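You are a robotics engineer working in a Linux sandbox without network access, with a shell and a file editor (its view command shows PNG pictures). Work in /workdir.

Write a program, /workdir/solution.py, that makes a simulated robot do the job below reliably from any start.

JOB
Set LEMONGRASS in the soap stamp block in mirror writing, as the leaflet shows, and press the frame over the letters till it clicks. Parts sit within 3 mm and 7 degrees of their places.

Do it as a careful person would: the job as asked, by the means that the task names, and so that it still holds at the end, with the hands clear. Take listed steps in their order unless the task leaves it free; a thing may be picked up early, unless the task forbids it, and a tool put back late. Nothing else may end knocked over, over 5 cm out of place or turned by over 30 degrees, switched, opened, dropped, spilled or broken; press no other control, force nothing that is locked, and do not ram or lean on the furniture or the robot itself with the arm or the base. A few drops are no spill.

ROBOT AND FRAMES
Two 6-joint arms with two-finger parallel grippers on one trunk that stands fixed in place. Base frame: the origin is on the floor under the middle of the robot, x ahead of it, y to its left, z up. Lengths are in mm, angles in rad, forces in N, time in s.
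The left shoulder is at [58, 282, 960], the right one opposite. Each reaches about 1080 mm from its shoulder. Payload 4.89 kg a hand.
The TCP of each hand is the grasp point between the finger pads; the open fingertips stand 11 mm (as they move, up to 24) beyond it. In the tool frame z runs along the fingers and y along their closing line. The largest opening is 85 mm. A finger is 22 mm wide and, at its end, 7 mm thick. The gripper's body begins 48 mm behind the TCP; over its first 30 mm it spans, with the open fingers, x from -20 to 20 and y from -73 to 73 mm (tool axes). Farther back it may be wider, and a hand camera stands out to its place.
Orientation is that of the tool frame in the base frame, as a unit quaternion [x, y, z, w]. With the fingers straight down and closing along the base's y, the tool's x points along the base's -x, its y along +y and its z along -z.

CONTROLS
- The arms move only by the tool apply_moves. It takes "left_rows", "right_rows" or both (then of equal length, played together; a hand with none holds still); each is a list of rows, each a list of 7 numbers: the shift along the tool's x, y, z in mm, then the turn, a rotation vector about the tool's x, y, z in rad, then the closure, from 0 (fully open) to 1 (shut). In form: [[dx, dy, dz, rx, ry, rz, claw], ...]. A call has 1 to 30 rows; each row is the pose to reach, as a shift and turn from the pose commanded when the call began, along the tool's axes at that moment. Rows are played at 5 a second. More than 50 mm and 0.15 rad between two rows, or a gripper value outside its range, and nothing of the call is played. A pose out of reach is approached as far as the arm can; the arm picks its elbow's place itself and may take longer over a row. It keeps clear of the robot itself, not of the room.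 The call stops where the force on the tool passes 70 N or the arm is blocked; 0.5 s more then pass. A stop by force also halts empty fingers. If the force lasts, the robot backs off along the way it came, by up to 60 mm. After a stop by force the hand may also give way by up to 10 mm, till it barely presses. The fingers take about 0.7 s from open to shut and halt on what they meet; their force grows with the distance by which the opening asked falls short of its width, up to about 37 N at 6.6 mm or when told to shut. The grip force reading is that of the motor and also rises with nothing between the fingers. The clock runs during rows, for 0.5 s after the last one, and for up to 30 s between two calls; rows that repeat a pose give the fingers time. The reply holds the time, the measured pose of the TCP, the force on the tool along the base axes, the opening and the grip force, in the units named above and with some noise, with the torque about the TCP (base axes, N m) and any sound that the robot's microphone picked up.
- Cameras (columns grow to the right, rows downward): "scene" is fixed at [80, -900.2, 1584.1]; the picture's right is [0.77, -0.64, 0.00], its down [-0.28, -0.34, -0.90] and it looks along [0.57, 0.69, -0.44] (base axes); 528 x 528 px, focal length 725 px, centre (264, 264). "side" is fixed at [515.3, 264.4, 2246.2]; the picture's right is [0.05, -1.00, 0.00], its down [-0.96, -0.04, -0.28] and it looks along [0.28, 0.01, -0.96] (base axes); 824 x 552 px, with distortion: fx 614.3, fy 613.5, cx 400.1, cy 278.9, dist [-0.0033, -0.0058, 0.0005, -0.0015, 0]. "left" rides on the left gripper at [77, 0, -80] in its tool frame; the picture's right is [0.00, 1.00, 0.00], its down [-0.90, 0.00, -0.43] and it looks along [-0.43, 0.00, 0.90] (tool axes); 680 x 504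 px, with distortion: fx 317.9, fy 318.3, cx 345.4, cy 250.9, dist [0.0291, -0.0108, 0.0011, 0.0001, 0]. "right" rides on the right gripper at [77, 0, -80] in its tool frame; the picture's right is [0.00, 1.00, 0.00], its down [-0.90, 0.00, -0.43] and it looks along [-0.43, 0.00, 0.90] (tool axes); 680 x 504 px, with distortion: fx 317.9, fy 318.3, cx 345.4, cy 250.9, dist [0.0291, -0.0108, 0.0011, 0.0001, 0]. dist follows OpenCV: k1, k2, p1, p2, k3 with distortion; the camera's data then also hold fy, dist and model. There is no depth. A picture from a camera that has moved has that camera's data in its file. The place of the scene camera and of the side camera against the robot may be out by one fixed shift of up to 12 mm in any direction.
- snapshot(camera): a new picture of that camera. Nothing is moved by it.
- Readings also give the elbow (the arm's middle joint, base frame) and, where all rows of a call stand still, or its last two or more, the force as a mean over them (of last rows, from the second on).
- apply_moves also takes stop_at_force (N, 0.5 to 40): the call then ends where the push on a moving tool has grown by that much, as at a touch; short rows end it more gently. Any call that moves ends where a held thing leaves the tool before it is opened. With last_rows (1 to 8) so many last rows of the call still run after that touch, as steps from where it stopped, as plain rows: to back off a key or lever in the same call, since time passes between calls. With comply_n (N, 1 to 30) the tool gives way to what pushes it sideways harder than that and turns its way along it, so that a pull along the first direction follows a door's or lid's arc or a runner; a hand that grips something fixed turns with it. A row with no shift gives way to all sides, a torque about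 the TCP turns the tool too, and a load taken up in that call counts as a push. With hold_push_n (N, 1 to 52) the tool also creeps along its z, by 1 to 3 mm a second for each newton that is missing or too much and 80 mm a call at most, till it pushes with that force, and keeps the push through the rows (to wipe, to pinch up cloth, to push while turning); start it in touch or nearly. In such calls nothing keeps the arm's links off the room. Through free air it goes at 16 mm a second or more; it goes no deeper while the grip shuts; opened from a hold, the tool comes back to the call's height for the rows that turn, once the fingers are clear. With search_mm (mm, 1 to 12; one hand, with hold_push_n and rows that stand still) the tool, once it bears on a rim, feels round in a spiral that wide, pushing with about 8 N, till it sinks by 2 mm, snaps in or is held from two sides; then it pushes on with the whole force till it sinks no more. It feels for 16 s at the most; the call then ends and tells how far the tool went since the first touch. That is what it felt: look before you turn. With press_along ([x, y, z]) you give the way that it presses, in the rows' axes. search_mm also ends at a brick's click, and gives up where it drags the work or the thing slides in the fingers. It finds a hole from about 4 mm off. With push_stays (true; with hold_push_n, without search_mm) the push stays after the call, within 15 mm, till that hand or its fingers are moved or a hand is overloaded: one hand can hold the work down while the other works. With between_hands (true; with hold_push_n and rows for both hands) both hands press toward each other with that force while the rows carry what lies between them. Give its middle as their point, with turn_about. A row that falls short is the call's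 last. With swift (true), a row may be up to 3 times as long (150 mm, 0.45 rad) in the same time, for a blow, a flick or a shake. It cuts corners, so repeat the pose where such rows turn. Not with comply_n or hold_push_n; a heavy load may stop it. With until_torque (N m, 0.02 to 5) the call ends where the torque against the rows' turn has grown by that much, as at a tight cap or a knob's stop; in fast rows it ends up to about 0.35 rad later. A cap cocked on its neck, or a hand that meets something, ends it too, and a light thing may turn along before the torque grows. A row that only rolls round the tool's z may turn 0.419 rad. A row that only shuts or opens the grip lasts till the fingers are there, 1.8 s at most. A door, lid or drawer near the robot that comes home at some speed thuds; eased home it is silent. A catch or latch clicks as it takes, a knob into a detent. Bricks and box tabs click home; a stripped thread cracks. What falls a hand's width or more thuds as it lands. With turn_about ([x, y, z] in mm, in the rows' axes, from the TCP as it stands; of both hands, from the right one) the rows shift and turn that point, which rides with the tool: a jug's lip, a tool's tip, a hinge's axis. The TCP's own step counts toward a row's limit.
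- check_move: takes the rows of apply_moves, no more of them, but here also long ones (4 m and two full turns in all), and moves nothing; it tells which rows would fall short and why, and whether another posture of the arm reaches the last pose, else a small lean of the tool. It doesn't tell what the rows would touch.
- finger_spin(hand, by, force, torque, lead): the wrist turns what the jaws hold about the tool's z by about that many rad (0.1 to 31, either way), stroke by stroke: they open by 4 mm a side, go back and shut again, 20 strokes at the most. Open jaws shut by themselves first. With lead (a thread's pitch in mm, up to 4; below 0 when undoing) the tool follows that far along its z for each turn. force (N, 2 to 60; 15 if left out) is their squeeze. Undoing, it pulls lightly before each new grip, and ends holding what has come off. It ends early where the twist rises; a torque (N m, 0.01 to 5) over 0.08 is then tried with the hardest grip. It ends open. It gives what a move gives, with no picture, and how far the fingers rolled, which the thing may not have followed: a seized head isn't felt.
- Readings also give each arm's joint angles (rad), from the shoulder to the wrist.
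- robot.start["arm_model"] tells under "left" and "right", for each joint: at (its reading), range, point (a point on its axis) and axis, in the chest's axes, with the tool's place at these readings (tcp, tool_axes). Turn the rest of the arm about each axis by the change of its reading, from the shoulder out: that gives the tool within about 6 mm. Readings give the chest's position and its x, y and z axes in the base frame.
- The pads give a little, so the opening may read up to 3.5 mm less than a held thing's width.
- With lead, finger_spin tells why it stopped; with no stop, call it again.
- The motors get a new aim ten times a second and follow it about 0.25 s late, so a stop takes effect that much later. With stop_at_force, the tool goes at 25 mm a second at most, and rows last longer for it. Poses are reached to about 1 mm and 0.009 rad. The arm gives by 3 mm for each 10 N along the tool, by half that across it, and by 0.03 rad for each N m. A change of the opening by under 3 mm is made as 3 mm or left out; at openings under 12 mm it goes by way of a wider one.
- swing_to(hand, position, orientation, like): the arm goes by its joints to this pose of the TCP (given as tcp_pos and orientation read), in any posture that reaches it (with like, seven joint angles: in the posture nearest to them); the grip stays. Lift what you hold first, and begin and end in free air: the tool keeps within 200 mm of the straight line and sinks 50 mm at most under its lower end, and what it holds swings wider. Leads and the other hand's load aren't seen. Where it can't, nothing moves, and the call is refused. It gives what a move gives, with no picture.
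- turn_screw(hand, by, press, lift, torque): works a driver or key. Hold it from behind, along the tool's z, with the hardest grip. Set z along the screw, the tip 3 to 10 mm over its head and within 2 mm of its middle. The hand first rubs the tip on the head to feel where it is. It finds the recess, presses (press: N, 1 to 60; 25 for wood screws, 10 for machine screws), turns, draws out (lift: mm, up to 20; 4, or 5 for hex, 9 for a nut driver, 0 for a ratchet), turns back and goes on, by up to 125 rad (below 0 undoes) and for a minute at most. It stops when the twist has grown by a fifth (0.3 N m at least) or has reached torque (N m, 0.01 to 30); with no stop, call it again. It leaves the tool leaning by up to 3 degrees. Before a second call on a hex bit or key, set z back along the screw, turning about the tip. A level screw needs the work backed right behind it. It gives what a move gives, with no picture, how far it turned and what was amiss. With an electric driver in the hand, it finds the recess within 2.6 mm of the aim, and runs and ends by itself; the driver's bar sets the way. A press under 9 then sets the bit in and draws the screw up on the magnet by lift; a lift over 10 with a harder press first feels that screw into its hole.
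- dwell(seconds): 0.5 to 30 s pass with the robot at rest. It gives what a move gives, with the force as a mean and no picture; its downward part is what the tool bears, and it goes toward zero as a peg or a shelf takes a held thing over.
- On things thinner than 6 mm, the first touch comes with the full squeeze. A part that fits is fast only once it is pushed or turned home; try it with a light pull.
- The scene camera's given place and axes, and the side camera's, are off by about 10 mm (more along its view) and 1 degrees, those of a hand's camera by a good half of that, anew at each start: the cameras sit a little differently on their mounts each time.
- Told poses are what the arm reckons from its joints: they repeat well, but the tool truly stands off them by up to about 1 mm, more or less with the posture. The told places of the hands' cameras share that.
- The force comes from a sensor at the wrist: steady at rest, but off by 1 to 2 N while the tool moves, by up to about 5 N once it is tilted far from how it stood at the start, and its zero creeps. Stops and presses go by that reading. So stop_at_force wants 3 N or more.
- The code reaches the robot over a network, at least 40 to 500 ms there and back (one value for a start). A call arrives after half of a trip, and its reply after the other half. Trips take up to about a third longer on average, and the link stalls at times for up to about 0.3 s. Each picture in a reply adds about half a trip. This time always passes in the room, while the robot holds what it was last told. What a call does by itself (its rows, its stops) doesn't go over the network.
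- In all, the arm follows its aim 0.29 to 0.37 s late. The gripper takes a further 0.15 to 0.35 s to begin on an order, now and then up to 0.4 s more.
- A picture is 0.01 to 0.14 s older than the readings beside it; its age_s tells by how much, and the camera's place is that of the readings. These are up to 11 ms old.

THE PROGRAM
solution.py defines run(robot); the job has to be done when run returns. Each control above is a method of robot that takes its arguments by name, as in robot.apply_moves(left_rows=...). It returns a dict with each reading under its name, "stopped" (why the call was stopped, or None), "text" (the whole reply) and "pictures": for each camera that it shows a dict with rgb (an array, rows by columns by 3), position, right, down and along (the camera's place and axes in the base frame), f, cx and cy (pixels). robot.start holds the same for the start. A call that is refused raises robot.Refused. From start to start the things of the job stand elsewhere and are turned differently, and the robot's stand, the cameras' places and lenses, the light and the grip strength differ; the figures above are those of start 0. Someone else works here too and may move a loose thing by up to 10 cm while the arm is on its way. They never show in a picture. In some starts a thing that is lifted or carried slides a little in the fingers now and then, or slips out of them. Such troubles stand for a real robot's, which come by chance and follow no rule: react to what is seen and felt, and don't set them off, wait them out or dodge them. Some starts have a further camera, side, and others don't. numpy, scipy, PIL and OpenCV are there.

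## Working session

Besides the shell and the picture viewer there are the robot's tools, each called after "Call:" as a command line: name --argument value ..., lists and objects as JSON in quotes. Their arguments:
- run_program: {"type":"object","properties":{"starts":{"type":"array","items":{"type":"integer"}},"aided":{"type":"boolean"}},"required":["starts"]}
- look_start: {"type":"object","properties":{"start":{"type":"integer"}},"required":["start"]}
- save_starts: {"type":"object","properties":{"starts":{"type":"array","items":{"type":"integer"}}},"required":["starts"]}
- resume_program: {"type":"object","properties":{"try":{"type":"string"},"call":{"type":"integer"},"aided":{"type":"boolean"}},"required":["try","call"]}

Start 0 reads:
t: 0.0
left_tcp_pos: [485.7, 279.9, 1153.8]
left_orientation: [0.0, 1.0, 0.0, 0.001]
left_ft_force: [0.0, 0.0, 0.0]
left_torque: [0.0, 0.0, 0.0]
left_width: 85.2
left_finger_force: 0.1
left_joint angles: [0.014, -0.152, 0.0, 1.684, 1.532, 1.571, 0.014]
left_elbow: [-5.2, 414.0, 1380.1]
right_tcp_pos: [451.0, -146.5, 1196.3]
right_orientation: [-0.003, 1.0, 0.0, 0.0]
right_ft_force: [0.0, 0.0, 0.0]
right_torque: [0.0, 0.0, 0.0]
right_width: 85.2
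right_finger_force: 0.1
right_joint angles: [0.325, -0.072, 0.0, 1.504, 1.433, 1.571, 0.319]
right_elbow: [29.0, -423.0, 1383.8]
chest position: [-0.1, 0.2, 959.9]
chest axes: [[1.0, 0.0, 0.0], [0.0, 1.0, 0.0], [0.0, 0.0, 1.0]]
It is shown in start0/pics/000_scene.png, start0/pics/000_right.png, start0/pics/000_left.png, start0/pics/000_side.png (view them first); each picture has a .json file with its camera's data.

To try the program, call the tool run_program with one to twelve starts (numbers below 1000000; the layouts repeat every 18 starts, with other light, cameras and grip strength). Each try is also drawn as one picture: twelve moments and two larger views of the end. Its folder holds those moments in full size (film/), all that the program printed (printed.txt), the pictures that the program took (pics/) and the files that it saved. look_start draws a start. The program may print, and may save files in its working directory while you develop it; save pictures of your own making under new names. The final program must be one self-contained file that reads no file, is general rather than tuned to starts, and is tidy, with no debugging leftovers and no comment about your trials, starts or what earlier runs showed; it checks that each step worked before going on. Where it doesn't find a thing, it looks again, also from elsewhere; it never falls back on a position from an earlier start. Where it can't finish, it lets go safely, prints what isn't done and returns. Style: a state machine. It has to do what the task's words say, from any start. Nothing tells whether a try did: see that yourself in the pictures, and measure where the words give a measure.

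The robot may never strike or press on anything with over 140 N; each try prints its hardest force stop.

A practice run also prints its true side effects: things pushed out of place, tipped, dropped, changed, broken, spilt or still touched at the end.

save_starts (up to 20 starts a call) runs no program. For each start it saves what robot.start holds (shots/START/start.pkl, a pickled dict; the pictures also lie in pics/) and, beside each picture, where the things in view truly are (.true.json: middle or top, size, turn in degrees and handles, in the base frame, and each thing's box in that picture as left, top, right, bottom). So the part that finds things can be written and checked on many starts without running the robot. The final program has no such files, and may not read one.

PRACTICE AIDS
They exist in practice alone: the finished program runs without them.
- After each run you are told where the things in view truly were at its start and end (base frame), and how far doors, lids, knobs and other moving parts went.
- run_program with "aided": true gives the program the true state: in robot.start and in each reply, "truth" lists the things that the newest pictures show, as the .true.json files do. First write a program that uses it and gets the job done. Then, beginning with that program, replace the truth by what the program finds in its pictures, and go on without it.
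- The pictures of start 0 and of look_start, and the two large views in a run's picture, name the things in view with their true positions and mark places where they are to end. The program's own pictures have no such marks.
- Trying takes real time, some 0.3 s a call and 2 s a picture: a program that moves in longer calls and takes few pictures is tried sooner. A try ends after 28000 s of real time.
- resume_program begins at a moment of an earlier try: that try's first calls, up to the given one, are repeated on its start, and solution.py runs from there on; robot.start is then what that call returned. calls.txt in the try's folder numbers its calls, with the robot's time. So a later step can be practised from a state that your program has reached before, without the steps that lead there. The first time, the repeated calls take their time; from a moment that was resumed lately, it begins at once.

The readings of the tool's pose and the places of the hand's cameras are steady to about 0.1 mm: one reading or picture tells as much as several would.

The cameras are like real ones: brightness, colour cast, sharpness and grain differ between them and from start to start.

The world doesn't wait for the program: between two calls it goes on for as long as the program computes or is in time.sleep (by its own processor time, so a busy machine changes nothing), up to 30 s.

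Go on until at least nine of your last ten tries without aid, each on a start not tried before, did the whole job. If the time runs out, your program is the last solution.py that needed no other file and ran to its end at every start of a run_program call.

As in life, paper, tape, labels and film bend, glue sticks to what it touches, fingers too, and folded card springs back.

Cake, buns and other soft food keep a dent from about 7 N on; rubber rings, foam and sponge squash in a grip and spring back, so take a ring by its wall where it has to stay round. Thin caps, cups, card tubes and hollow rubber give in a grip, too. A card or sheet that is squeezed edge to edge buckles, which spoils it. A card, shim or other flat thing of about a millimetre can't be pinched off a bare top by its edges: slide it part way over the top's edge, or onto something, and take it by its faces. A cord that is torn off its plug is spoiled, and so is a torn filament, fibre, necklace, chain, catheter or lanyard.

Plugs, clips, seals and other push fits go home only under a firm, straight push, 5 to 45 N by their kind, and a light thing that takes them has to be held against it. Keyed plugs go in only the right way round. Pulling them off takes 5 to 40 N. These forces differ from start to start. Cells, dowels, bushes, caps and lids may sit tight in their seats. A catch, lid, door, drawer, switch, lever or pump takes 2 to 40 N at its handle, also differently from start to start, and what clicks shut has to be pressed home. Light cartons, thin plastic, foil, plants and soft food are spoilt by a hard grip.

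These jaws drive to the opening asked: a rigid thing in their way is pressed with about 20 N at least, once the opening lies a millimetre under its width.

```bash
cd /workdir; ls -laR . | head -50; cat start0/pics/*.json; nproc; free -g; python3 -V; pip list 2>/dev/null
```

```text
.:
total 16
drwxr-xr-x  4 agent agent 4096 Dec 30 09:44 .
drwxr-xr-x 22 root  root  4096 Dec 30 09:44 ..
drwxr-xr-x  2 agent agent 4096 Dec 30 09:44 pics
drwxr-xr-x  3 agent agent 4096 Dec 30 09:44 start0

./pics:
total 8
drwxr-xr-x 2 agent agent 4096 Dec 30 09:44 .
drwxr-xr-x 4 agent agent 4096 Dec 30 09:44 ..

./start0:
total 12
drwxr-xr-x 3 agent agent 4096 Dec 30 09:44 .
drwxr-xr-x 4 agent agent 4096 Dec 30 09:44 ..
drwxr-xr-x 2 agent agent 4096 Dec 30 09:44 pics

./start0/pics:
total 1828
drwxr-xr-x 2 agent agent   4096 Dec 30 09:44 .
drwxr-xr-x 3 agent agent   4096 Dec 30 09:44 ..
-rw-r--r-- 1 agent agent    270 Jan  1  1970 000_left.json
-rw-r--r-- 1 agent agent 458710 Jan  1  1970 000_left.png
-rw-r--r-- 1 agent agent    273 Jan  1  1970 000_right.json
-rw-r--r-- 1 agent agent 428018 Jan  1  1970 000_right.png
-rw-r--r-- 1 agent agent    194 Jan  1  1970 000_scene.json
-rw-r--r-- 1 agent agent 391935 Jan  1  1970 000_scene.png
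-rw-r--r-- 1 agent agent    275 Jan  1  1970 000_side.json
-rw-r--r-- 1 agent agent 562693 Jan  1  1970 000_side.png
{"position": [408.4, 280.0, 1233.7], "right": [0.0006, 1.0, -0.002], "down": [0.9022, 0.0002, 0.4315], "along": [0.4315, -0.002, -0.9022], "f": 317.9, "cx": 345.4, "cy": 250.9, "fy": 318.3, "dist": [0.0291, -0.0108, 0.0011, 0.0001, 0], "model": "radial", "age_s": 0.043}{"position": [373.5, -146.9, 1275.5], "right": [-0.0052, 1.0, -0.0008], "down": [0.9026, 0.0051, 0.4304], "along": [0.4304, 0.0016, -0.9026], "f": 317.9, "cx": 345.4, "cy": 250.9, "fy": 318.3, "dist": [0.0291, -0.0108, 0.0011, 0.0001, 0], "model": "radial", "age_s": 0.031}{"position": [80.0, -900.2, 1584.1], "right": [0.7698, -0.6382, 0.0], "down": [-0.28, -0.3378, -0.8986], "along": [0.5735, 0.6918, -0.4388], "f": 725.3, "cx": 264.0, "cy": 264.0, "age_s": 0.038}{"position": [515.3, 264.4, 2246.2], "right": [0.0455, -0.999, 0.0], "down": [-0.9585, -0.0436, -0.2819], "along": [0.2816, 0.0128, -0.9594], "f": 614.3, "cx": 400.1, "cy": 278.9, "fy": 613.5, "dist": [-0.0033, -0.0058, 0.0005, -0.0015, 0], "model": "radial", "age_s": 0.016}2
               total        used        free      shared  buff/cache   available
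Mem:               3           0           3           0           0           3
Swap:              0           0           0
Python 3.13.15
```

View /workdir/start0/pics/000_scene.png

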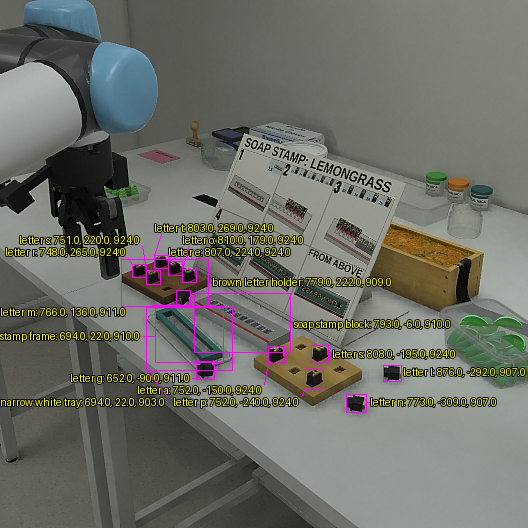

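View /workdir/start0/pics/000_right.png

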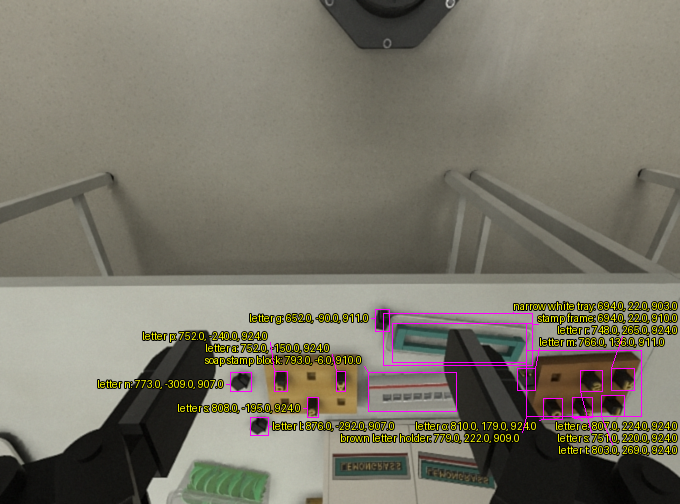

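View /workdir/start0/pics/000_left.png

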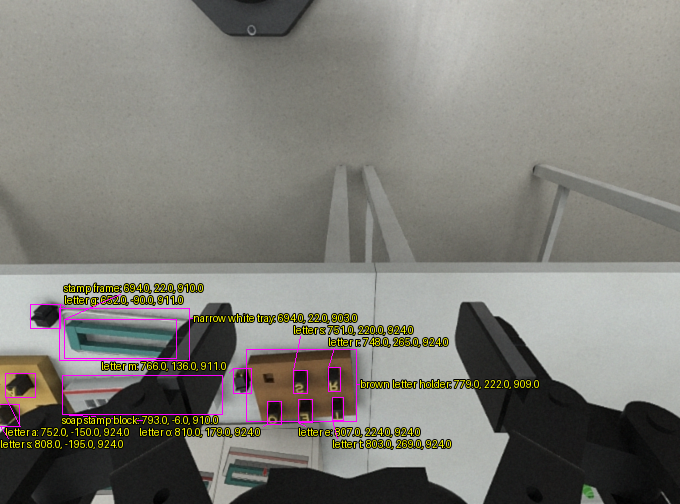

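View /workdir/start0/pics/000_side.png

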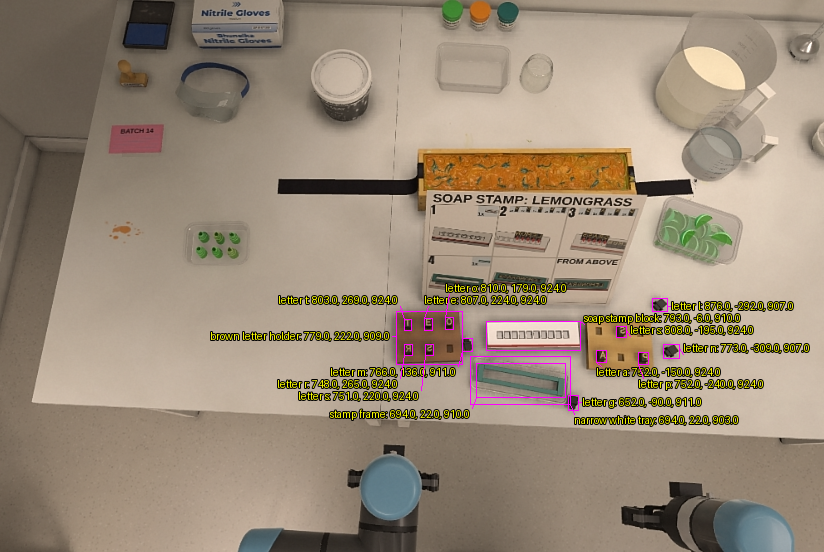

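Call:
save_starts --starts '[0,1,2,3,4,5,6,7,8,9,10,11,12,13,14,15,16,17]'

```text
shots/0: start.pkl, pics/000_scene.true.json, pics/000_right.true.json, pics/000_left.true.json, pics/000_side.true.json
shots/1: start.pkl, pics/000_scene.true.json, pics/000_right.true.json, pics/000_left.true.json, pics/000_side.true.json
shots/2: start.pkl, pics/000_scene.true.json, pics/000_right.true.json, pics/000_left.true.json, pics/000_side.true.json
shots/3: start.pkl, pics/000_scene.true.json, pics/000_right.true.json, pics/000_left.true.json, pics/000_side.true.json
shots/4: start.pkl, pics/000_scene.true.json, pics/000_right.true.json, pics/000_left.true.json, pics/000_side.true.json
shots/5: start.pkl, pics/000_scene.true.json, pics/000_right.true.json, pics/000_left.true.json, pics/000_side.true.json
shots/6: start.pkl, pics/000_scene.true.json, pics/000_right.true.json, pics/000_left.true.json, pics/000_side.true.json
shots/7: start.pkl, pics/000_scene.true.json, pics/000_right.true.json, pics/000_left.true.json, pics/000_side.true.json
shots/8: start.pkl, pics/000_scene.true.json, pics/000_right.true.json, pics/000_left.true.json, pics/000_side.true.json
shots/9: start.pkl, pics/000_scene.true.json, pics/000_right.true.json, pics/000_left.true.json, pics/000_side.true.json
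shots/10: start.pkl, pics/000_scene.true.json, pics/000_right.true.json, pics/000_left.true.json, pics/000_side.true.json
shots/11: start.pkl, pics/000_scene.true.json, pics/000_right.true.json, pics/000_left.true.json, pics/000_side.true.json
shots/12: start.pkl, pics/000_scene.true.json, pics/000_right.true.json, pics/000_left.true.json, pics/000_side.true.json
shots/13: start.pkl, pics/000_scene.true.json, pics/000_right.true.json, pics/000_left.true.json, pics/000_side.true.json
shots/14: start.pkl, pics/000_scene.true.json, pics/000_right.true.json, pics/000_left.true.json, pics/000_side.true.json
shots/15: start.pkl, pics/000_scene.true.json, pics/000_right.true.json, pics/000_left.true.json, pics/000_side.true.json
shots/16: start.pkl, pics/000_scene.true.json, pics/000_right.true.json, pics/000_left.true.json, pics/000_side.true.json
shots/17: start.pkl, pics/000_scene.true.json, pics/000_right.true.json, pics/000_left.true.json, pics/000_side.true.json
```

Call:
look_start --start 1

```text
t: 0.0
left_tcp_pos: [578.8, 306.7, 1161.8]
left_orientation: [0.0, 1.0, 0.0, 0.0]
left_ft_force: [0.0, 0.0, 0.0]
left_torque: [0.0, 0.0, 0.0]
left_width: 85.1
left_finger_force: 0.0
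left_joint angles: [-0.04, 0.052, 0.0, 1.47, 1.522, 1.571, -0.04]
left_elbow: [83.0, 414.1, 1383.9]
right_tcp_pos: [523.3, -199.5, 1183.6]
right_orientation: [0.0, 1.0, 0.0, 0.0]
right_ft_force: [0.0, 0.0, 0.0]
right_torque: [0.0, 0.0, 0.0]
right_width: 85.1
right_finger_force: 0.0
right_joint angles: [0.18, 0.014, 0.0, 1.454, 1.466, 1.571, 0.18]
right_elbow: [64.0, -412.0, 1385.1]
chest position: [-0.0, -0.1, 960.0]
chest axes: [[1.0, -0.0002, 0.0], [0.0002, 1.0, 0.0], [0.0, 0.0, 1.0]]
pictures: runs/002_start1/pics/000_scene.png, runs/002_start1/pics/000_right.png, runs/002_start1/pics/000_left.png, runs/002_start1/pics/000_side.png
```

```bash
cd /workdir; ls; ls shots/0 shots/0/pics runs/*; cat shots/0/pics/000_side.true.json; python3 -c "
import pickle
d=pickle.load(open('shots/0/start.pkl','rb'))
for k,v in d.items():
    if k=='pictures':
        for c,p in v.items(): print(c,{a:(b if a!='rgb' else b.shape) for a,b in p.items()})
    else: print(k,repr(v))
"
```

```text
pics
runs
shots
start0
runs/002_start1:
pics

shots/0:
pics
start.pkl

shots/0/pics:
000_left.json
000_left.png
000_left.true.json
000_right.json
000_right.png
000_right.true.json
000_scene.json
000_scene.png
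000_scene.true.json
000_side.json
000_side.png
000_side.true.json
{"time_s": 0.0, "things": [{"name": "soap stamp block", "centre": [793.0, -6.0, 910.0], "size": [200.0, 56.0, 20.0], "yaw": -87.0, "tilt": 0, "foot_top_z": [900.0, 920.0], "box": [486, 321, 580, 350]}, {"name": "letter l", "centre": [876.0, -292.0, 907.0], "size": [15.0, 24.0, 28.0], "yaw": 180.0, "tilt": 90, "foot_top_z": [900.0, 915.0], "box": [652, 298, 667, 311]}, {"name": "letter e", "centre": [807.0, 224.0, 924.0], "size": [15.0, 24.0, 28.0], "yaw": 94.0, "tilt": 0, "foot_top_z": [910.0, 938.0], "box": [424, 318, 432, 330]}, {"name": "letter m", "centre": [766.0, 136.0, 911.0], "size": [15.0, 24.0, 28.0], "yaw": 104.0, "tilt": 102, "foot_top_z": [896.0, 926.0], "box": [462, 338, 472, 351]}, {"name": "letter o", "centre": [810.0, 179.0, 924.0], "size": [15.0, 24.0, 28.0], "yaw": -86.0, "tilt": 0, "foot_top_z": [910.0, 938.0], "box": [445, 317, 453, 329]}, {"name": "letter n", "centre": [773.0, -309.0, 907.0], "size": [15.0, 24.0, 28.0], "yaw": -57.0, "tilt": 90, "foot_top_z": [900.0, 915.0], "box": [663, 344, 679, 358]}, {"name": "letter g", "centre": [652.0, -90.0, 911.0], "size": [15.0, 24.0, 28.0], "yaw": 79.0, "tilt": 102, "foot_top_z": [896.0, 926.0], "box": [568, 395, 578, 410]}, {"name": "letter r", "centre": [748.0, 265.0, 924.0], "size": [15.0, 24.0, 28.0], "yaw": -86.0, "tilt": 0, "foot_top_z": [910.0, 938.0], "box": [404, 344, 412, 355]}, {"name": "letter a", "centre": [752.0, -150.0, 924.0], "size": [15.0, 24.0, 28.0], "yaw": -90.0, "tilt": 0, "foot_top_z": [910.0, 938.0], "box": [596, 350, 606, 362]}, {"name": "letter s", "centre": [751.0, 220.0, 924.0], "size": [15.0, 24.0, 28.0], "yaw": -86.0, "tilt": 0, "foot_top_z": [910.0, 938.0], "box": [425, 344, 433, 355]}, {"name": "letter s", "centre":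 [808.0, -195.0, 924.0], "size": [15.0, 24.0, 28.0], "yaw": -90.0, "tilt": 0, "foot_top_z": [910.0, 938.0], "box": [616, 326, 626, 337]}, {"name": "stamp frame", "centre": [694.0, 22.0, 910.0], "size": [186.0, 38.0, 13.0], "yaw": -98.0, "tilt": 0, "foot_top_z": [904.0, 917.0], "box": [476, 363, 565, 397]}, {"name": "brown letter holder", "centre": [779.0, 222.0, 909.0], "size": [140.0, 110.0, 18.0], "yaw": -86.0, "tilt": 0, "foot_top_z": [900.0, 918.0], "box": [396, 311, 462, 364]}, {"name": "letter t", "centre": [803.0, 269.0, 924.0], "size": [15.0, 24.0, 28.0], "yaw": -86.0, "tilt": 0, "foot_top_z": [910.0, 938.0], "box": [404, 319, 411, 330]}, {"name": "letter p", "centre": [752.0, -240.0, 924.0], "size": [15.0, 24.0, 28.0], "yaw": -90.0, "tilt": 0, "foot_top_z": [910.0, 938.0], "box": [638, 352, 648, 364]}, {"name": "narrow white tray", "centre": [694.0, 22.0, 903.0], "size": [210.0, 70.0, 7.0], "yaw": -98.0, "tilt": 0, "foot_top_z": [900.0, 907.0], "box": [470, 356, 570, 404]}]}stopped None
text 't: 0.0\nleft_tcp_pos: [485.7, 279.9, 1153.8]\nleft_orientation: [0.0, 1.0, 0.0, 0.001]\nleft_ft_force: [0.0, 0.0, 0.0]\nleft_torque: [0.0, 0.0, 0.0]\nleft_width: 85.2\nleft_finger_force: 0.1\nleft_joint angles: [0.014, -0.152, 0.0, 1.684, 1.532, 1.571, 0.014]\nleft_elbow: [-5.2, 414.0, 1380.1]\nright_tcp_pos: [451.0, -146.5, 1196.3]\nright_orientation: [-0.003, 1.0, 0.0, 0.0]\nright_ft_force: [0.0, 0.0, 0.0]\nright_torque: [0.0, 0.0, 0.0]\nright_width: 85.2\nright_finger_force: 0.1\nright_joint angles: [0.325, -0.072, 0.0, 1.504, 1.433, 1.571, 0.319]\nright_elbow: [29.0, -423.0, 1383.8]\nchest position: [-0.1, 0.2, 959.9]\nchest axes: [[1.0, 0.0, 0.0], [0.0, 1.0, 0.0], [0.0, 0.0, 1.0]]'
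t 0.0
left_tcp_pos [485.7, 279.9, 1153.8]
left_orientation [0.0, 1.0, 0.0, 0.001]
left_ft_force [0.0, 0.0, 0.0]
left_torque [0.0, 0.0, 0.0]
left_width 85.2
left_finger_force 0.1
left_joint angles [0.014, -0.152, 0.0, 1.684, 1.532, 1.571, 0.014]
left_elbow [-5.2, 414.0, 1380.1]
right_tcp_pos [451.0, -146.5, 1196.3]
right_orientation [-0.003, 1.0, 0.0, 0.0]
right_ft_force [0.0, 0.0, 0.0]
right_torque [0.0, 0.0, 0.0]
right_width 85.2
right_finger_force 0.1
right_joint angles [0.325, -0.072, 0.0, 1.504, 1.433, 1.571, 0.319]
right_elbow [29.0, -423.0, 1383.8]
chest position [-0.1, 0.2, 959.9]
chest axes [[1.0, 0.0, 0.0], [0.0, 1.0, 0.0], [0.0, 0.0, 1.0]]
scene {'position': array([  80. , -900.2, 1584.1]), 'right': array([ 0.7698, -0.6382,  0.    ]), 'down': array([-0.28  , -0.3378, -0.8986]), 'along': array([ 0.5735,  0.6918, -0.4388]), 'f': 725.3, 'cx': 264.0, 'cy': 264.0, 'age_s': 0.038, 'rgb': (528, 528, 3)}
right {'position': array([ 373.5, -146.9, 1275.5]), 'right': array([-5.2e-03,  1.0e+00, -8.0e-04]), 'down': array([0.9026, 0.0051, 0.4304]), 'along': array([ 0.4304,  0.0016, -0.9026]), 'f': 317.9, 'cx': 345.4, 'cy': 250.9, 'fy': 318.3, 'dist': array([ 0.0291, -0.0108,  0.0011,  0.0001,  0.    ]), 'model': 'radial', 'age_s': 0.031, 'rgb': (504, 680, 3)}
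left {'position': array([ 408.4,  280. , 1233.7]), 'right': array([ 6.e-04,  1.e+00, -2.e-03]), 'down': array([9.022e-01, 2.000e-04, 4.315e-01]), 'along': array([ 0.4315, -0.002 , -0.9022]), 'f': 317.9, 'cx': 345.4, 'cy': 250.9, 'fy': 318.3, 'dist': array([ 0.0291, -0.0108,  0.0011,  0.0001,  0.    ]), 'model': 'radial', 'age_s': 0.043, 'rgb': (504, 680, 3)}
side {'position': array([ 515.3,  264.4, 2246.2]), 'right': array([ 0.0455, -0.999 ,  0.    ]), 'down': array([-0.9585, -0.0436, -0.2819]), 'along': array([ 0.2816,  0.0128, -0.9594]), 'f': 614.3, 'cx': 400.1, 'cy': 278.9, 'fy': 613.5, 'dist': array([-0.0033, -0.0058,  0.0005, -0.0015,  0.    ]), 'model': 'radial', 'age_s': 0.016, 'rgb': (552, 824, 3)}
arm_model {'left': {'at': [0.01396, -0.15254, 0.0, 1.68372, 1.53275, 1.5701, 0.01326], 'range': [[-2.96706, 2.96706], [-1.65806, 1.95477], [0.0, 0.0], [0.03491, 2.86234], [-1.15192, 4.76475], [-2.96706, 2.96706], [-3.05433, 3.05433]], 'point': [[60.0, 420.0, 0.0], [58.1, 282.0, 0.0], [58.1, 282.0, 0.0], [-4.7, 413.9, 420.1], [387.0, 408.5, 435.6], [385.2, 281.5, 435.6], [485.4, 280.0, 335.8]], 'axis': [[0.0, 0.0, -1.0], [0.0139, 0.9999, 0.0], [0.0, 0.0, 0.0], [0.0139, 0.9999, 0.0], [-0.0139, -0.9999, 0.0], [0.9999, -0.0139, 0.0017], [-0.0017, 0.0007, 1.0]], 'slides': [False, False, False, False, False, False, False], 'tcp': [485.6, 279.9, 193.8], 'tool_axes': [[-1.0, 0.0005, -0.0017], [0.0005, 1.0, -0.0007], [0.0017, -0.0007, -1.0]]}, 'right': {'at': [0.3255, -0.07191, 0.0, 1.5036, 1.43222, 1.57062, 0.32027], 'range': [[-2.96706, 2.96706], [-1.65806, 1.95477], [0.0, 0.0], [0.03491, 2.86234], [-1.15192, 4.76475], [-2.96706, 2.96706], [-3.05433, 3.05433]], 'point': [[60.0, -420.0, 0.0], [15.9, -289.2, 0.0], [15.9, -289.2, 0.0], [28.8, -423.1, 423.9], [396.7, -299.0, 478.2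], [356.1, -178.7, 478.2], [450.9, -146.7, 378.3]], 'axis': [[0.0, 0.0, 1.0], [-0.3198, 0.9475, 0.0], [0.0, 0.0, 0.0], [-0.3198, 0.9475, 0.0], [0.3198, -0.9475, 0.0], [-0.9475, -0.3198, -0.0005], [0.0004, 0.0004, -1.0]], 'slides': [False, False, False, False, False, False, False], 'tcp': [450.9, -146.6, 236.2], 'tool_axes': [[-1.0, -0.0052, -0.0004], [-0.0052, 1.0, 0.0004], [0.0004, 0.0004, -1.0]]}}
```

View /workdir/runs/002_start1/pics/000_side.png

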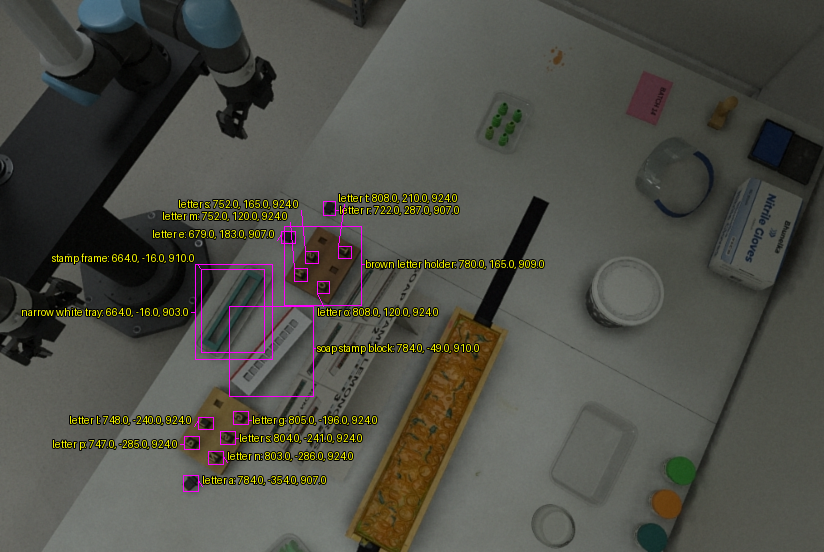

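```bash
cd /workdir; cat > tab.py <<'E'
import json,glob,pickle,sys
for s in range(18):
    th={}
    for f in sorted(glob.glob(f'shots/{s}/pics/*.true.json')):
        for t in json.load(open(f))['things']:
            th[(t['name'],tuple(t['centre']))]=t
    d=pickle.load(open(f'shots/{s}/start.pkl','rb'))
    print('== start',s,d['left_tcp_pos'],d['right_tcp_pos'],d['chest position'],list(d['pictures']), d['pictures']['left']['rgb'].shape,d['pictures']['left']['f'],d['pictures']['left']['dist'])
    out=[]
    for k,t in sorted(th.items()):
        n=t['name']
        if n.startswith('letter'):
            out.append(f"{n[-1]}({t['centre'][0]:.0f},{t['centre'][1]:.0f},{t['centre'][2]:.0f} y{t['yaw']:.0f} t{t['tilt']})")
        else: print('  ',n,t['centre'],t['size'],t['yaw'],t['tilt'],{a:b for a,b in t.items() if a not in('name','centre','size','yaw','tilt','box','foot_top_z')})
    print('  ',' '.join(out))
E
python3 tab.py
```

```text
== start 0 [485.7, 279.9, 1153.8] [451.0, -146.5, 1196.3] [-0.1, 0.2, 959.9] ['scene', 'right', 'left', 'side'] (504, 680, 3) 317.9 [ 0.0291 -0.0108  0.0011  0.0001  0.    ]
   brown letter holder [779.0, 222.0, 909.0] [140.0, 110.0, 18.0] -86.0 0 {}
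   narrow white tray [694.0, 22.0, 903.0] [210.0, 70.0, 7.0] -98.0 0 {}
   soap stamp block [793.0, -6.0, 910.0] [200.0, 56.0, 20.0] -87.0 0 {}
   stamp frame [694.0, 22.0, 910.0] [186.0, 38.0, 13.0] -98.0 0 {}
   a(752,-150,924 y-90 t0) e(807,224,924 y94 t0) g(652,-90,911 y79 t102) l(876,-292,907 y180 t90) m(766,136,911 y104 t102) n(773,-309,907 y-57 t90) o(810,179,924 y-86 t0) p(752,-240,924 y-90 t0) r(748,265,924 y-86 t0) s(751,220,924 y-86 t0) s(808,-195,924 y-90 t0) t(803,269,924 y-86 t0)
== start 1 [578.8, 306.7, 1161.8] [523.3, -199.5, 1183.6] [-0.0, -0.1, 960.0] ['scene', 'right', 'left', 'side'] (504, 680, 3) 317.9 [ 0.0291 -0.0108  0.0011  0.0001  0.    ]
   brown letter holder [780.0, 165.0, 909.0] [140.0, 110.0, 18.0] -90.0 0 {}
   narrow white tray [664.0, -16.0, 903.0] [210.0, 70.0, 7.0] -89.0 0 {}
   soap stamp block [784.0, -49.0, 910.0] [200.0, 56.0, 20.0] -99.0 0 {}
   stamp frame [664.0, -16.0, 910.0] [186.0, 38.0, 13.0] -89.0 0 {}
   a(784,-354,907 y-23 t90) e(679,183,907 y-33 t90) g(805,-196,924 y89 t0) l(748,-240,924 y-91 t0) m(752,120,924 y-90 t0) n(803,-286,924 y-91 t0) o(808,120,924 y-90 t0) p(747,-285,924 y-91 t0) r(722,287,907 y-35 t90) s(752,165,924 y-90 t0) s(804,-241,924 y-91 t0) t(808,210,924 y-90 t0)
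== start 2 [508.8, 235.1, 1228.6] [524.3, -198.1, 1204.6] [-0.1, -0.2, 960.1] ['scene', 'right', 'left', 'side'] (504, 680, 3) 317.9 [ 0.0291 -0.0108  0.0011  0.0001  0.    ]
   beige letter holder [730.0, -245.0, 909.0] [140.0, 110.0, 18.0] -90.0 0 {}
   narrow white tray [613.0, -5.0, 903.0] [210.0, 70.0, 7.0] -84.0 0 {}
   soap stamp block [732.0, -40.0, 910.0] [200.0, 56.0, 20.0] -91.0 0 {}
   stamp frame [613.0, -5.0, 910.0] [186.0, 38.0, 13.0] -84.0 0 {}
   a(631,-188,907 y-108 t90) e(758,165,924 y90 t0) g(758,-200,924 y90 t0) l(642,-350,911 y-46 t102) m(702,120,924 y-90 t0) n(759,-351,907 y-117 t90) o(733,84,914 y90 t0) p(702,-290,924 y-90 t0) r(702,210,924 y-90 t0) s(750,291,907 y20 t90) s(758,-245,924 y-90 t0) t(758,210,924 y-90 t0)
== start 3 [447.0, 158.2, 1240.1] [496.5, -260.3, 1203.0] [-0.0, 0.1, 960.1] ['scene', 'right', 'left', 'side'] (504, 680, 3) 317.9 [ 0.0291 -0.0108  0.0011  0.0001  0.    ]
   beige letter holder [819.0, -314.0, 909.0] [140.0, 110.0, 18.0] -93.0 0 {}
   narrow white tray [729.0, -85.0, 903.0] [210.0, 70.0, 7.0] -85.0 0 {}
   soap stamp block [831.0, -106.0, 910.0] [200.0, 56.0, 20.0] -96.0 0 {}
   stamp frame [729.0, -85.0, 910.0] [186.0, 38.0, 13.0] -85.0 0 {}
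   a(794,-268,924 y-93 t0) e(896,202,911 y98 t102) g(850,-271,924 y87 t0) l(792,-313,924 y-93 t0) m(820,18,911 y-14 t102) n(845,-361,924 y-93 t0) o(854,71,924 y-89 t0) p(789,-358,924 y-93 t0) r(797,160,924 y-90 t0) s(797,115,924 y-90 t0) s(847,-316,924 y-93 t0)
== start 4 [575.4, 392.6, 1158.8] [465.6, -91.9, 1173.9] [-0.1, 0.1, 960.0] ['scene', 'right', 'left', 'side'] (504, 680, 3) 317.9 [ 0.0291 -0.0108  0.0011  0.0001  0.    ]
   brown letter holder [784.0, 271.0, 909.0] [140.0, 110.0, 18.0] -94.0 0 {}
   narrow white tray [681.0, 75.0, 903.0] [210.0, 70.0, 7.0] -87.0 0 {}
   soap stamp block [786.0, 49.0, 910.0] [200.0, 56.0, 20.0] -84.0 0 {}
   stamp frame [681.0, 75.0, 910.0] [186.0, 38.0, 13.0] -87.0 0 {}
   a(752,-100,924 y-90 t0) e(698,267,911 y-87 t102) g(808,-100,924 y90 t0) l(752,-145,924 y-90 t0) m(753,228,924 y-94 t0) n(840,-267,907 y90 t90) o(809,224,924 y-94 t0) p(752,-190,924 y-90 t0) r(882,321,907 y179 t90) s(673,-178,907 y-49 t90) s(756,273,924 y-94 t0) t(815,314,924 y-94 t0)
== start 5 [443.7, 167.2, 1211.7] [430.0, -198.9, 1242.9] [-0.0, 0.1, 960.0] ['scene', 'right', 'left', 'side'] (504, 680, 3) 317.9 [ 0.0291 -0.0108  0.0011  0.0001  0.    ]
   soap stamp block [837.0, -101.0, 910.0] [200.0, 56.0, 20.0] -98.0 0 {}
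   stamp frame [723.0, -82.0, 910.0] [186.0, 38.0, 13.0] -84.0 0 {}
   a(802,-250,924 y-90 t0) e(843,117,924 y84 t0) g(858,-250,924 y90 t0) l(875,-400,907 y86 t90) m(783,77,924 y-96 t0) n(858,-340,924 y-90 t0) o(839,72,924 y-96 t0) r(792,167,924 y-96 t0) s(729,-353,907 y28 t90) s(870,237,907 y-7 t90)
== start 6 [521.7, 205.3, 1180.8] [535.8, -164.8, 1163.7] [0.0, 0.1, 960.2] ['scene', 'right', 'left', 'side'] (504, 680, 3) 317.9 [ 0.0291 -0.0108  0.0011  0.0001  0.    ]
   beige letter holder [760.0, -200.0, 909.0] [140.0, 110.0, 18.0] -81.0 0 {}
   brown letter holder [780.0, 215.0, 909.0] [140.0, 110.0, 18.0] -90.0 0 {}
   narrow white tray [660.0, 9.0, 903.0] [210.0, 70.0, 7.0] -90.0 0 {}
   soap stamp block [783.0, 18.0, 910.0] [200.0, 56.0, 20.0] 83.0 0 {}
   stamp frame [660.0, 9.0, 910.0] [186.0, 38.0, 13.0] -90.0 0 {}
   a(725,-160,924 y-81 t0) e(808,215,924 y90 t0) g(781,-151,924 y99 t0) l(764,-107,907 y-147 t90) m(752,170,924 y-90 t0) n(795,-240,924 y-81 t0) o(808,170,924 y-90 t0) p(740,-249,924 y-81 t0) r(697,324,911 y34 t102) s(752,215,924 y-90 t0) s(788,-196,924 y-81 t0)
== start 7 [586.4, 307.7, 1181.4] [519.1, -211.7, 1150.6] [-0.1, 0.0, 960.1] ['scene', 'right', 'left', 'side'] (504, 680, 3) 317.9 [ 0.0291 -0.0108  0.0011  0.0001  0.    ]
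   beige letter holder [780.0, -195.0, 909.0] [140.0, 110.0, 18.0] -90.0 0 {}
   brown letter holder [780.0, 215.0, 909.0] [140.0, 110.0, 18.0] -90.0 0 {}
   soap stamp block [788.0, 2.0, 910.0] [200.0, 56.0, 20.0] -86.0 0 {}
   stamp frame [684.0, 4.0, 910.0] [186.0, 38.0, 13.0] -93.0 0 {}
   a(752,-150,924 y-90 t0) e(808,215,924 y90 t0) g(808,-150,924 y90 t0) l(719,-274,914 y42 t0) m(739,111,907 y89 t90) n(871,-242,907 y4 t90) o(808,170,924 y-90 t0) p(752,-240,924 y-90 t0) r(752,260,924 y-90 t0) s(684,190,907 y79 t90) s(808,-195,924 y-90 t0) t(808,260,924 y-90 t0)
== start 8 [571.4, 264.7, 1148.2] [550.8, -241.2, 1153.5] [0.0, -0.1, 960.1] ['scene', 'right', 'left', 'side'] (504, 680, 3) 317.9 [ 0.0291 -0.0108  0.0011  0.0001  0.    ]
   beige letter holder [671.0, -196.0, 909.0] [140.0, 110.0, 18.0] -85.0 0 {}
   brown letter holder [680.0, 215.0, 909.0] [140.0, 110.0, 18.0] -90.0 0 {}
   soap stamp block [677.0, 28.0, 910.0] [200.0, 56.0, 20.0] -91.0 0 {}
   stamp frame [565.0, 43.0, 910.0] [186.0, 38.0, 13.0] -85.0 0 {}
   a(640,-154,924 y-85 t0) e(708,215,924 y90 t0) g(695,-149,924 y95 t0) l(728,-310,907 y-108 t90) m(652,170,924 y-90 t0) n(703,-238,924 y-85 t0) o(708,170,924 y-90 t0) p(647,-243,924 y-85 t0) r(652,260,924 y-90 t0) s(652,215,924 y-90 t0) s(699,-194,924 y-85 t0) t(708,260,924 y-90 t0)
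== start 9 [538.7, 156.3, 1151.9] [506.1, -241.3, 1163.0] [0.1, -0.1, 960.0] ['scene', 'right', 'left', 'side'] (504, 680, 3) 317.9 [ 0.0291 -0.0108  0.0011  0.0001  0.    ]
   brown letter holder [730.0, 115.0, 909.0] [140.0, 110.0, 18.0] -90.0 0 {}
   narrow white tray [617.0, -29.0, 903.0] [210.0, 70.0, 7.0] -90.0 0 {}
   soap stamp block [749.0, -85.0, 910.0] [200.0, 56.0, 20.0] -87.0 0 {}
   stamp frame [617.0, -29.0, 910.0] [186.0, 38.0, 13.0] -90.0 0 {}
   a(692,-236,924 y-90 t0) e(758,115,924 y90 t0) g(748,-236,924 y90 t0) l(692,-281,924 y-90 t0) m(674,225,907 y-132 t90) n(818,-352,907 y43 t90) o(758,70,924 y-90 t0) p(692,-326,924 y-90 t0) r(777,228,907 y-109 t90) s(702,115,924 y-90 t0) s(748,-281,924 y-90 t0) t(758,160,924 y-90 t0)
== start 10 [524.7, 197.9, 1190.2] [512.7, -225.6, 1141.9] [-0.1, -0.1, 959.9] ['scene', 'right', 'left', 'side'] (504, 680, 3) 317.9 [ 0.0291 -0.0108  0.0011  0.0001  0.    ]
   beige letter holder [794.0, -241.0, 909.0] [140.0, 110.0, 18.0] -89.0 0 {}
   brown letter holder [824.0, 168.0, 909.0] [140.0, 110.0, 18.0] -88.0 0 {}
   narrow white tray [735.0, -40.0, 903.0] [210.0, 70.0, 7.0] -90.0 0 {}
   soap stamp block [837.0, -51.0, 910.0] [200.0, 56.0, 20.0] -84.0 0 {}
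   stamp frame [735.0, -40.0, 910.0] [186.0, 38.0, 13.0] -90.0 0 {}
   a(765,-197,924 y-89 t0) e(852,169,924 y92 t0) g(821,-195,924 y91 t0) l(766,-242,924 y-89 t0) m(798,122,924 y-88 t0) n(824,-285,924 y-89 t0) o(854,124,924 y-88 t0) p(768,-287,924 y-89 t0) r(769,86,914 y72 t0) s(796,167,924 y-88 t0) s(822,-240,924 y-89 t0)
== start 11 [487.4, 277.2, 1158.0] [530.7, -179.9, 1172.1] [-0.2, -0.1, 960.1] ['scene', 'right', 'left', 'side'] (504, 680, 3) 317.9 [ 0.0291 -0.0108  0.0011  0.0001  0.    ]
   beige letter holder [830.0, -195.0, 909.0] [140.0, 110.0, 18.0] -90.0 0 {}
   brown letter holder [830.0, 215.0, 909.0] [140.0, 110.0, 18.0] -90.0 0 {}
   narrow white tray [718.0, -12.0, 903.0] [210.0, 70.0, 7.0] -91.0 0 {}
   soap stamp block [850.0, 10.0, 910.0] [200.0, 56.0, 20.0] -90.0 0 {}
   stamp frame [718.0, -12.0, 910.0] [186.0, 38.0, 13.0] -91.0 0 {}
   a(814,-315,907 y-129 t90) e(797,136,914 y-90 t0) g(858,-150,924 y90 t0) l(802,-195,924 y-90 t0) m(765,137,914 y74 t0) n(805,-91,907 y37 t90) o(728,222,907 y121 t90) p(802,-240,924 y-90 t0) r(802,260,924 y-90 t0) s(802,215,924 y-90 t0) s(855,-109,911 y36 t102)
== start 12 [523.8, 201.4, 1183.9] [490.2, -271.1, 1244.2] [-0.1, 0.1, 960.1] ['scene', 'right', 'left', 'side'] (504, 680, 3) 317.9 [ 0.0291 -0.0108  0.0011  0.0001  0.    ]
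   brown letter holder [830.0, 165.0, 909.0] [140.0, 110.0, 18.0] -90.0 0 {}
   narrow white tray [735.0, -37.0, 903.0] [210.0, 70.0, 7.0] -88.0 0 {}
   soap stamp block [837.0, -53.0, 910.0] [200.0, 56.0, 20.0] -82.0 0 {}
   stamp frame [735.0, -37.0, 910.0] [186.0, 38.0, 13.0] -88.0 0 {}
   a(802,-200,924 y-90 t0) e(765,194,911 y177 t102) g(733,-232,907 y-146 t90) l(802,-245,924 y-90 t0) m(802,120,924 y-90 t0) n(858,-290,924 y-90 t0) o(858,120,924 y-90 t0) p(802,-290,924 y-90 t0) r(876,272,907 y52 t90) s(850,68,907 y-135 t90) s(866,-400,911 y-22 t102) t(858,210,924 y-90 t0)
== start 13 [508.2, 236.4, 1214.5] [443.1, -169.2, 1240.7] [-0.0, -0.2, 959.9] ['scene', 'right', 'left', 'side'] (504, 680, 3) 317.9 [ 0.0291 -0.0108  0.0011  0.0001  0.    ]
   brown letter holder [680.0, 165.0, 909.0] [140.0, 110.0, 18.0] -90.0 0 {}
   narrow white tray [592.0, -40.0, 903.0] [210.0, 70.0, 7.0] -83.0 0 {}
   soap stamp block [694.0, -34.0, 910.0] [200.0, 56.0, 20.0] -96.0 0 {}
   stamp frame [592.0, -40.0, 910.0] [186.0, 38.0, 13.0] -83.0 0 {}
   a(652,-200,924 y-90 t0) e(590,150,907 y62 t90) g(708,-200,924 y90 t0) l(672,-364,907 y101 t90) m(659,270,907 y72 t90) n(754,-356,907 y-70 t90) o(708,120,924 y-90 t0) p(652,-290,924 y-90 t0) r(652,210,924 y-90 t0) s(652,165,924 y-90 t0) s(708,-245,924 y-90 t0) t(708,210,924 y-90 t0)
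== start 14 [498.6, 256.2, 1173.5] [521.2, -205.3, 1202.6] [0.2, 0.0, 960.1] ['scene', 'right', 'left', 'side'] (504, 680, 3) 317.9 [ 0.0291 -0.0108  0.0011  0.0001  0.    ]
   brown letter holder [679.0, 171.0, 909.0] [140.0, 110.0, 18.0] -93.0 0 {}
   narrow white tray [554.0, -99.0, 903.0] [210.0, 70.0, 7.0] -89.0 0 {}
   soap stamp block [699.0, -53.0, 910.0] [200.0, 56.0, 20.0] -92.0 0 {}
   stamp frame [554.0, -99.0, 910.0] [186.0, 38.0, 13.0] -89.0 0 {}
   a(641,-225,924 y-87 t0) e(707,169,924 y87 t0) g(697,-222,924 y93 t0) l(643,-270,924 y-87 t0) m(588,69,911 y133 t102) n(782,-317,911 y-93 t102) o(705,124,924 y-93 t0) p(646,-315,924 y-87 t0) r(654,217,924 y-93 t0) s(651,172,924 y-93 t0) s(699,-267,924 y-87 t0) t(709,214,924 y-93 t0)
== start 15 [491.5, 269.5, 1211.4] [540.2, -150.6, 1161.0] [-0.1, -0.0, 960.1] ['scene', 'right', 'left', 'side'] (504, 680, 3) 317.9 [ 0.0291 -0.0108  0.0011  0.0001  0.    ]
   beige letter holder [780.0, -195.0, 909.0] [140.0, 110.0, 18.0] -90.0 0 {}
   brown letter holder [780.0, 215.0, 909.0] [140.0, 110.0, 18.0] -90.0 0 {}
   narrow white tray [685.0, 10.0, 903.0] [210.0, 70.0, 7.0] -90.0 0 {}
   soap stamp block [800.0, 10.0, 910.0] [200.0, 56.0, 20.0] -90.0 0 {}
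   stamp frame [685.0, 10.0, 910.0] [186.0, 38.0, 13.0] -90.0 0 {}
   a(752,-150,924 y-90 t0) e(845,287,914 y-168 t0) g(808,-150,924 y90 t0) l(817,-105,914 y-180 t0) m(673,244,907 y-176 t90) n(717,-302,907 y120 t90) o(808,170,924 y-90 t0) p(752,-240,924 y-90 t0) r(752,260,924 y-90 t0) s(683,-203,911 y-92 t102) s(733,136,914 y-92 t0)
== start 16 [534.6, 290.6, 1218.0] [499.1, -255.2, 1232.0] [-0.0, 0.1, 960.0] ['scene', 'right', 'left', 'side'] (504, 680, 3) 317.9 [ 0.0291 -0.0108  0.0011  0.0001  0.    ]
   beige letter holder [766.0, -238.0, 909.0] [140.0, 110.0, 18.0] -93.0 0 {}
   brown letter holder [747.0, 157.0, 909.0] [140.0, 110.0, 18.0] -89.0 0 {}
   soap stamp block [788.0, -38.0, 910.0] [200.0, 56.0, 20.0] -89.0 0 {}
   stamp frame [705.0, -44.0, 910.0] [186.0, 38.0, 13.0] -89.0 0 {}
   a(824,-320,914 y-96 t0) e(775,158,924 y91 t0) g(797,-194,924 y87 t0) l(738,-236,924 y-93 t0) m(720,112,924 y-89 t0) n(860,-292,911 y79 t102) o(776,113,924 y-89 t0) p(736,-281,924 y-93 t0) r(718,202,924 y-89 t0) s(719,157,924 y-89 t0) s(739,-354,907 y29 t90) t(773,203,924 y-89 t0)
== start 17 [514.8, 221.1, 1148.9] [490.4, -270.9, 1235.3] [-0.2, -0.1, 960.1] ['scene', 'right', 'left', 'side'] (504, 680, 3) 317.9 [ 0.0291 -0.0108  0.0011  0.0001  0.    ]
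   brown letter holder [780.0, 165.0, 909.0] [140.0, 110.0, 18.0] -90.0 0 {}
   narrow white tray [666.0, -50.0, 903.0] [210.0, 70.0, 7.0] -98.0 0 {}
   soap stamp block [770.0, -55.0, 910.0] [200.0, 56.0, 20.0] -91.0 0 {}
   stamp frame [666.0, -50.0, 910.0] [186.0, 38.0, 13.0] -98.0 0 {}
   a(749,-206,924 y-92 t0) e(808,165,924 y90 t0) g(805,-208,924 y88 t0) l(747,-251,924 y-92 t0) m(752,120,924 y-90 t0) n(802,-298,924 y-92 t0) o(808,120,924 y-90 t0) p(746,-296,924 y-92 t0) r(752,210,924 y-90 t0) s(752,165,924 y-90 t0) s(803,-253,924 y-92 t0) t(808,210,924 y-90 t0)
```

```bash
cd /workdir; mkdir -p v; python3 -c "
from PIL import Image
im=Image.open('shots/0/pics/000_scene.png').crop((200,120,420,340)).resize((1100,1100),Image.LANCZOS); im.save('v/a.png')
ims=[Image.open(f'shots/{s}/pics/000_scene.png') for s in range(1,10)]
W=Image.new('RGB',(528*3,528*3))
for i,m in enumerate(ims): W.paste(m.resize((528,528)),(i%3*528,i//3*528))
W.save('v/b.png')
"
```

```text
(no output)
```

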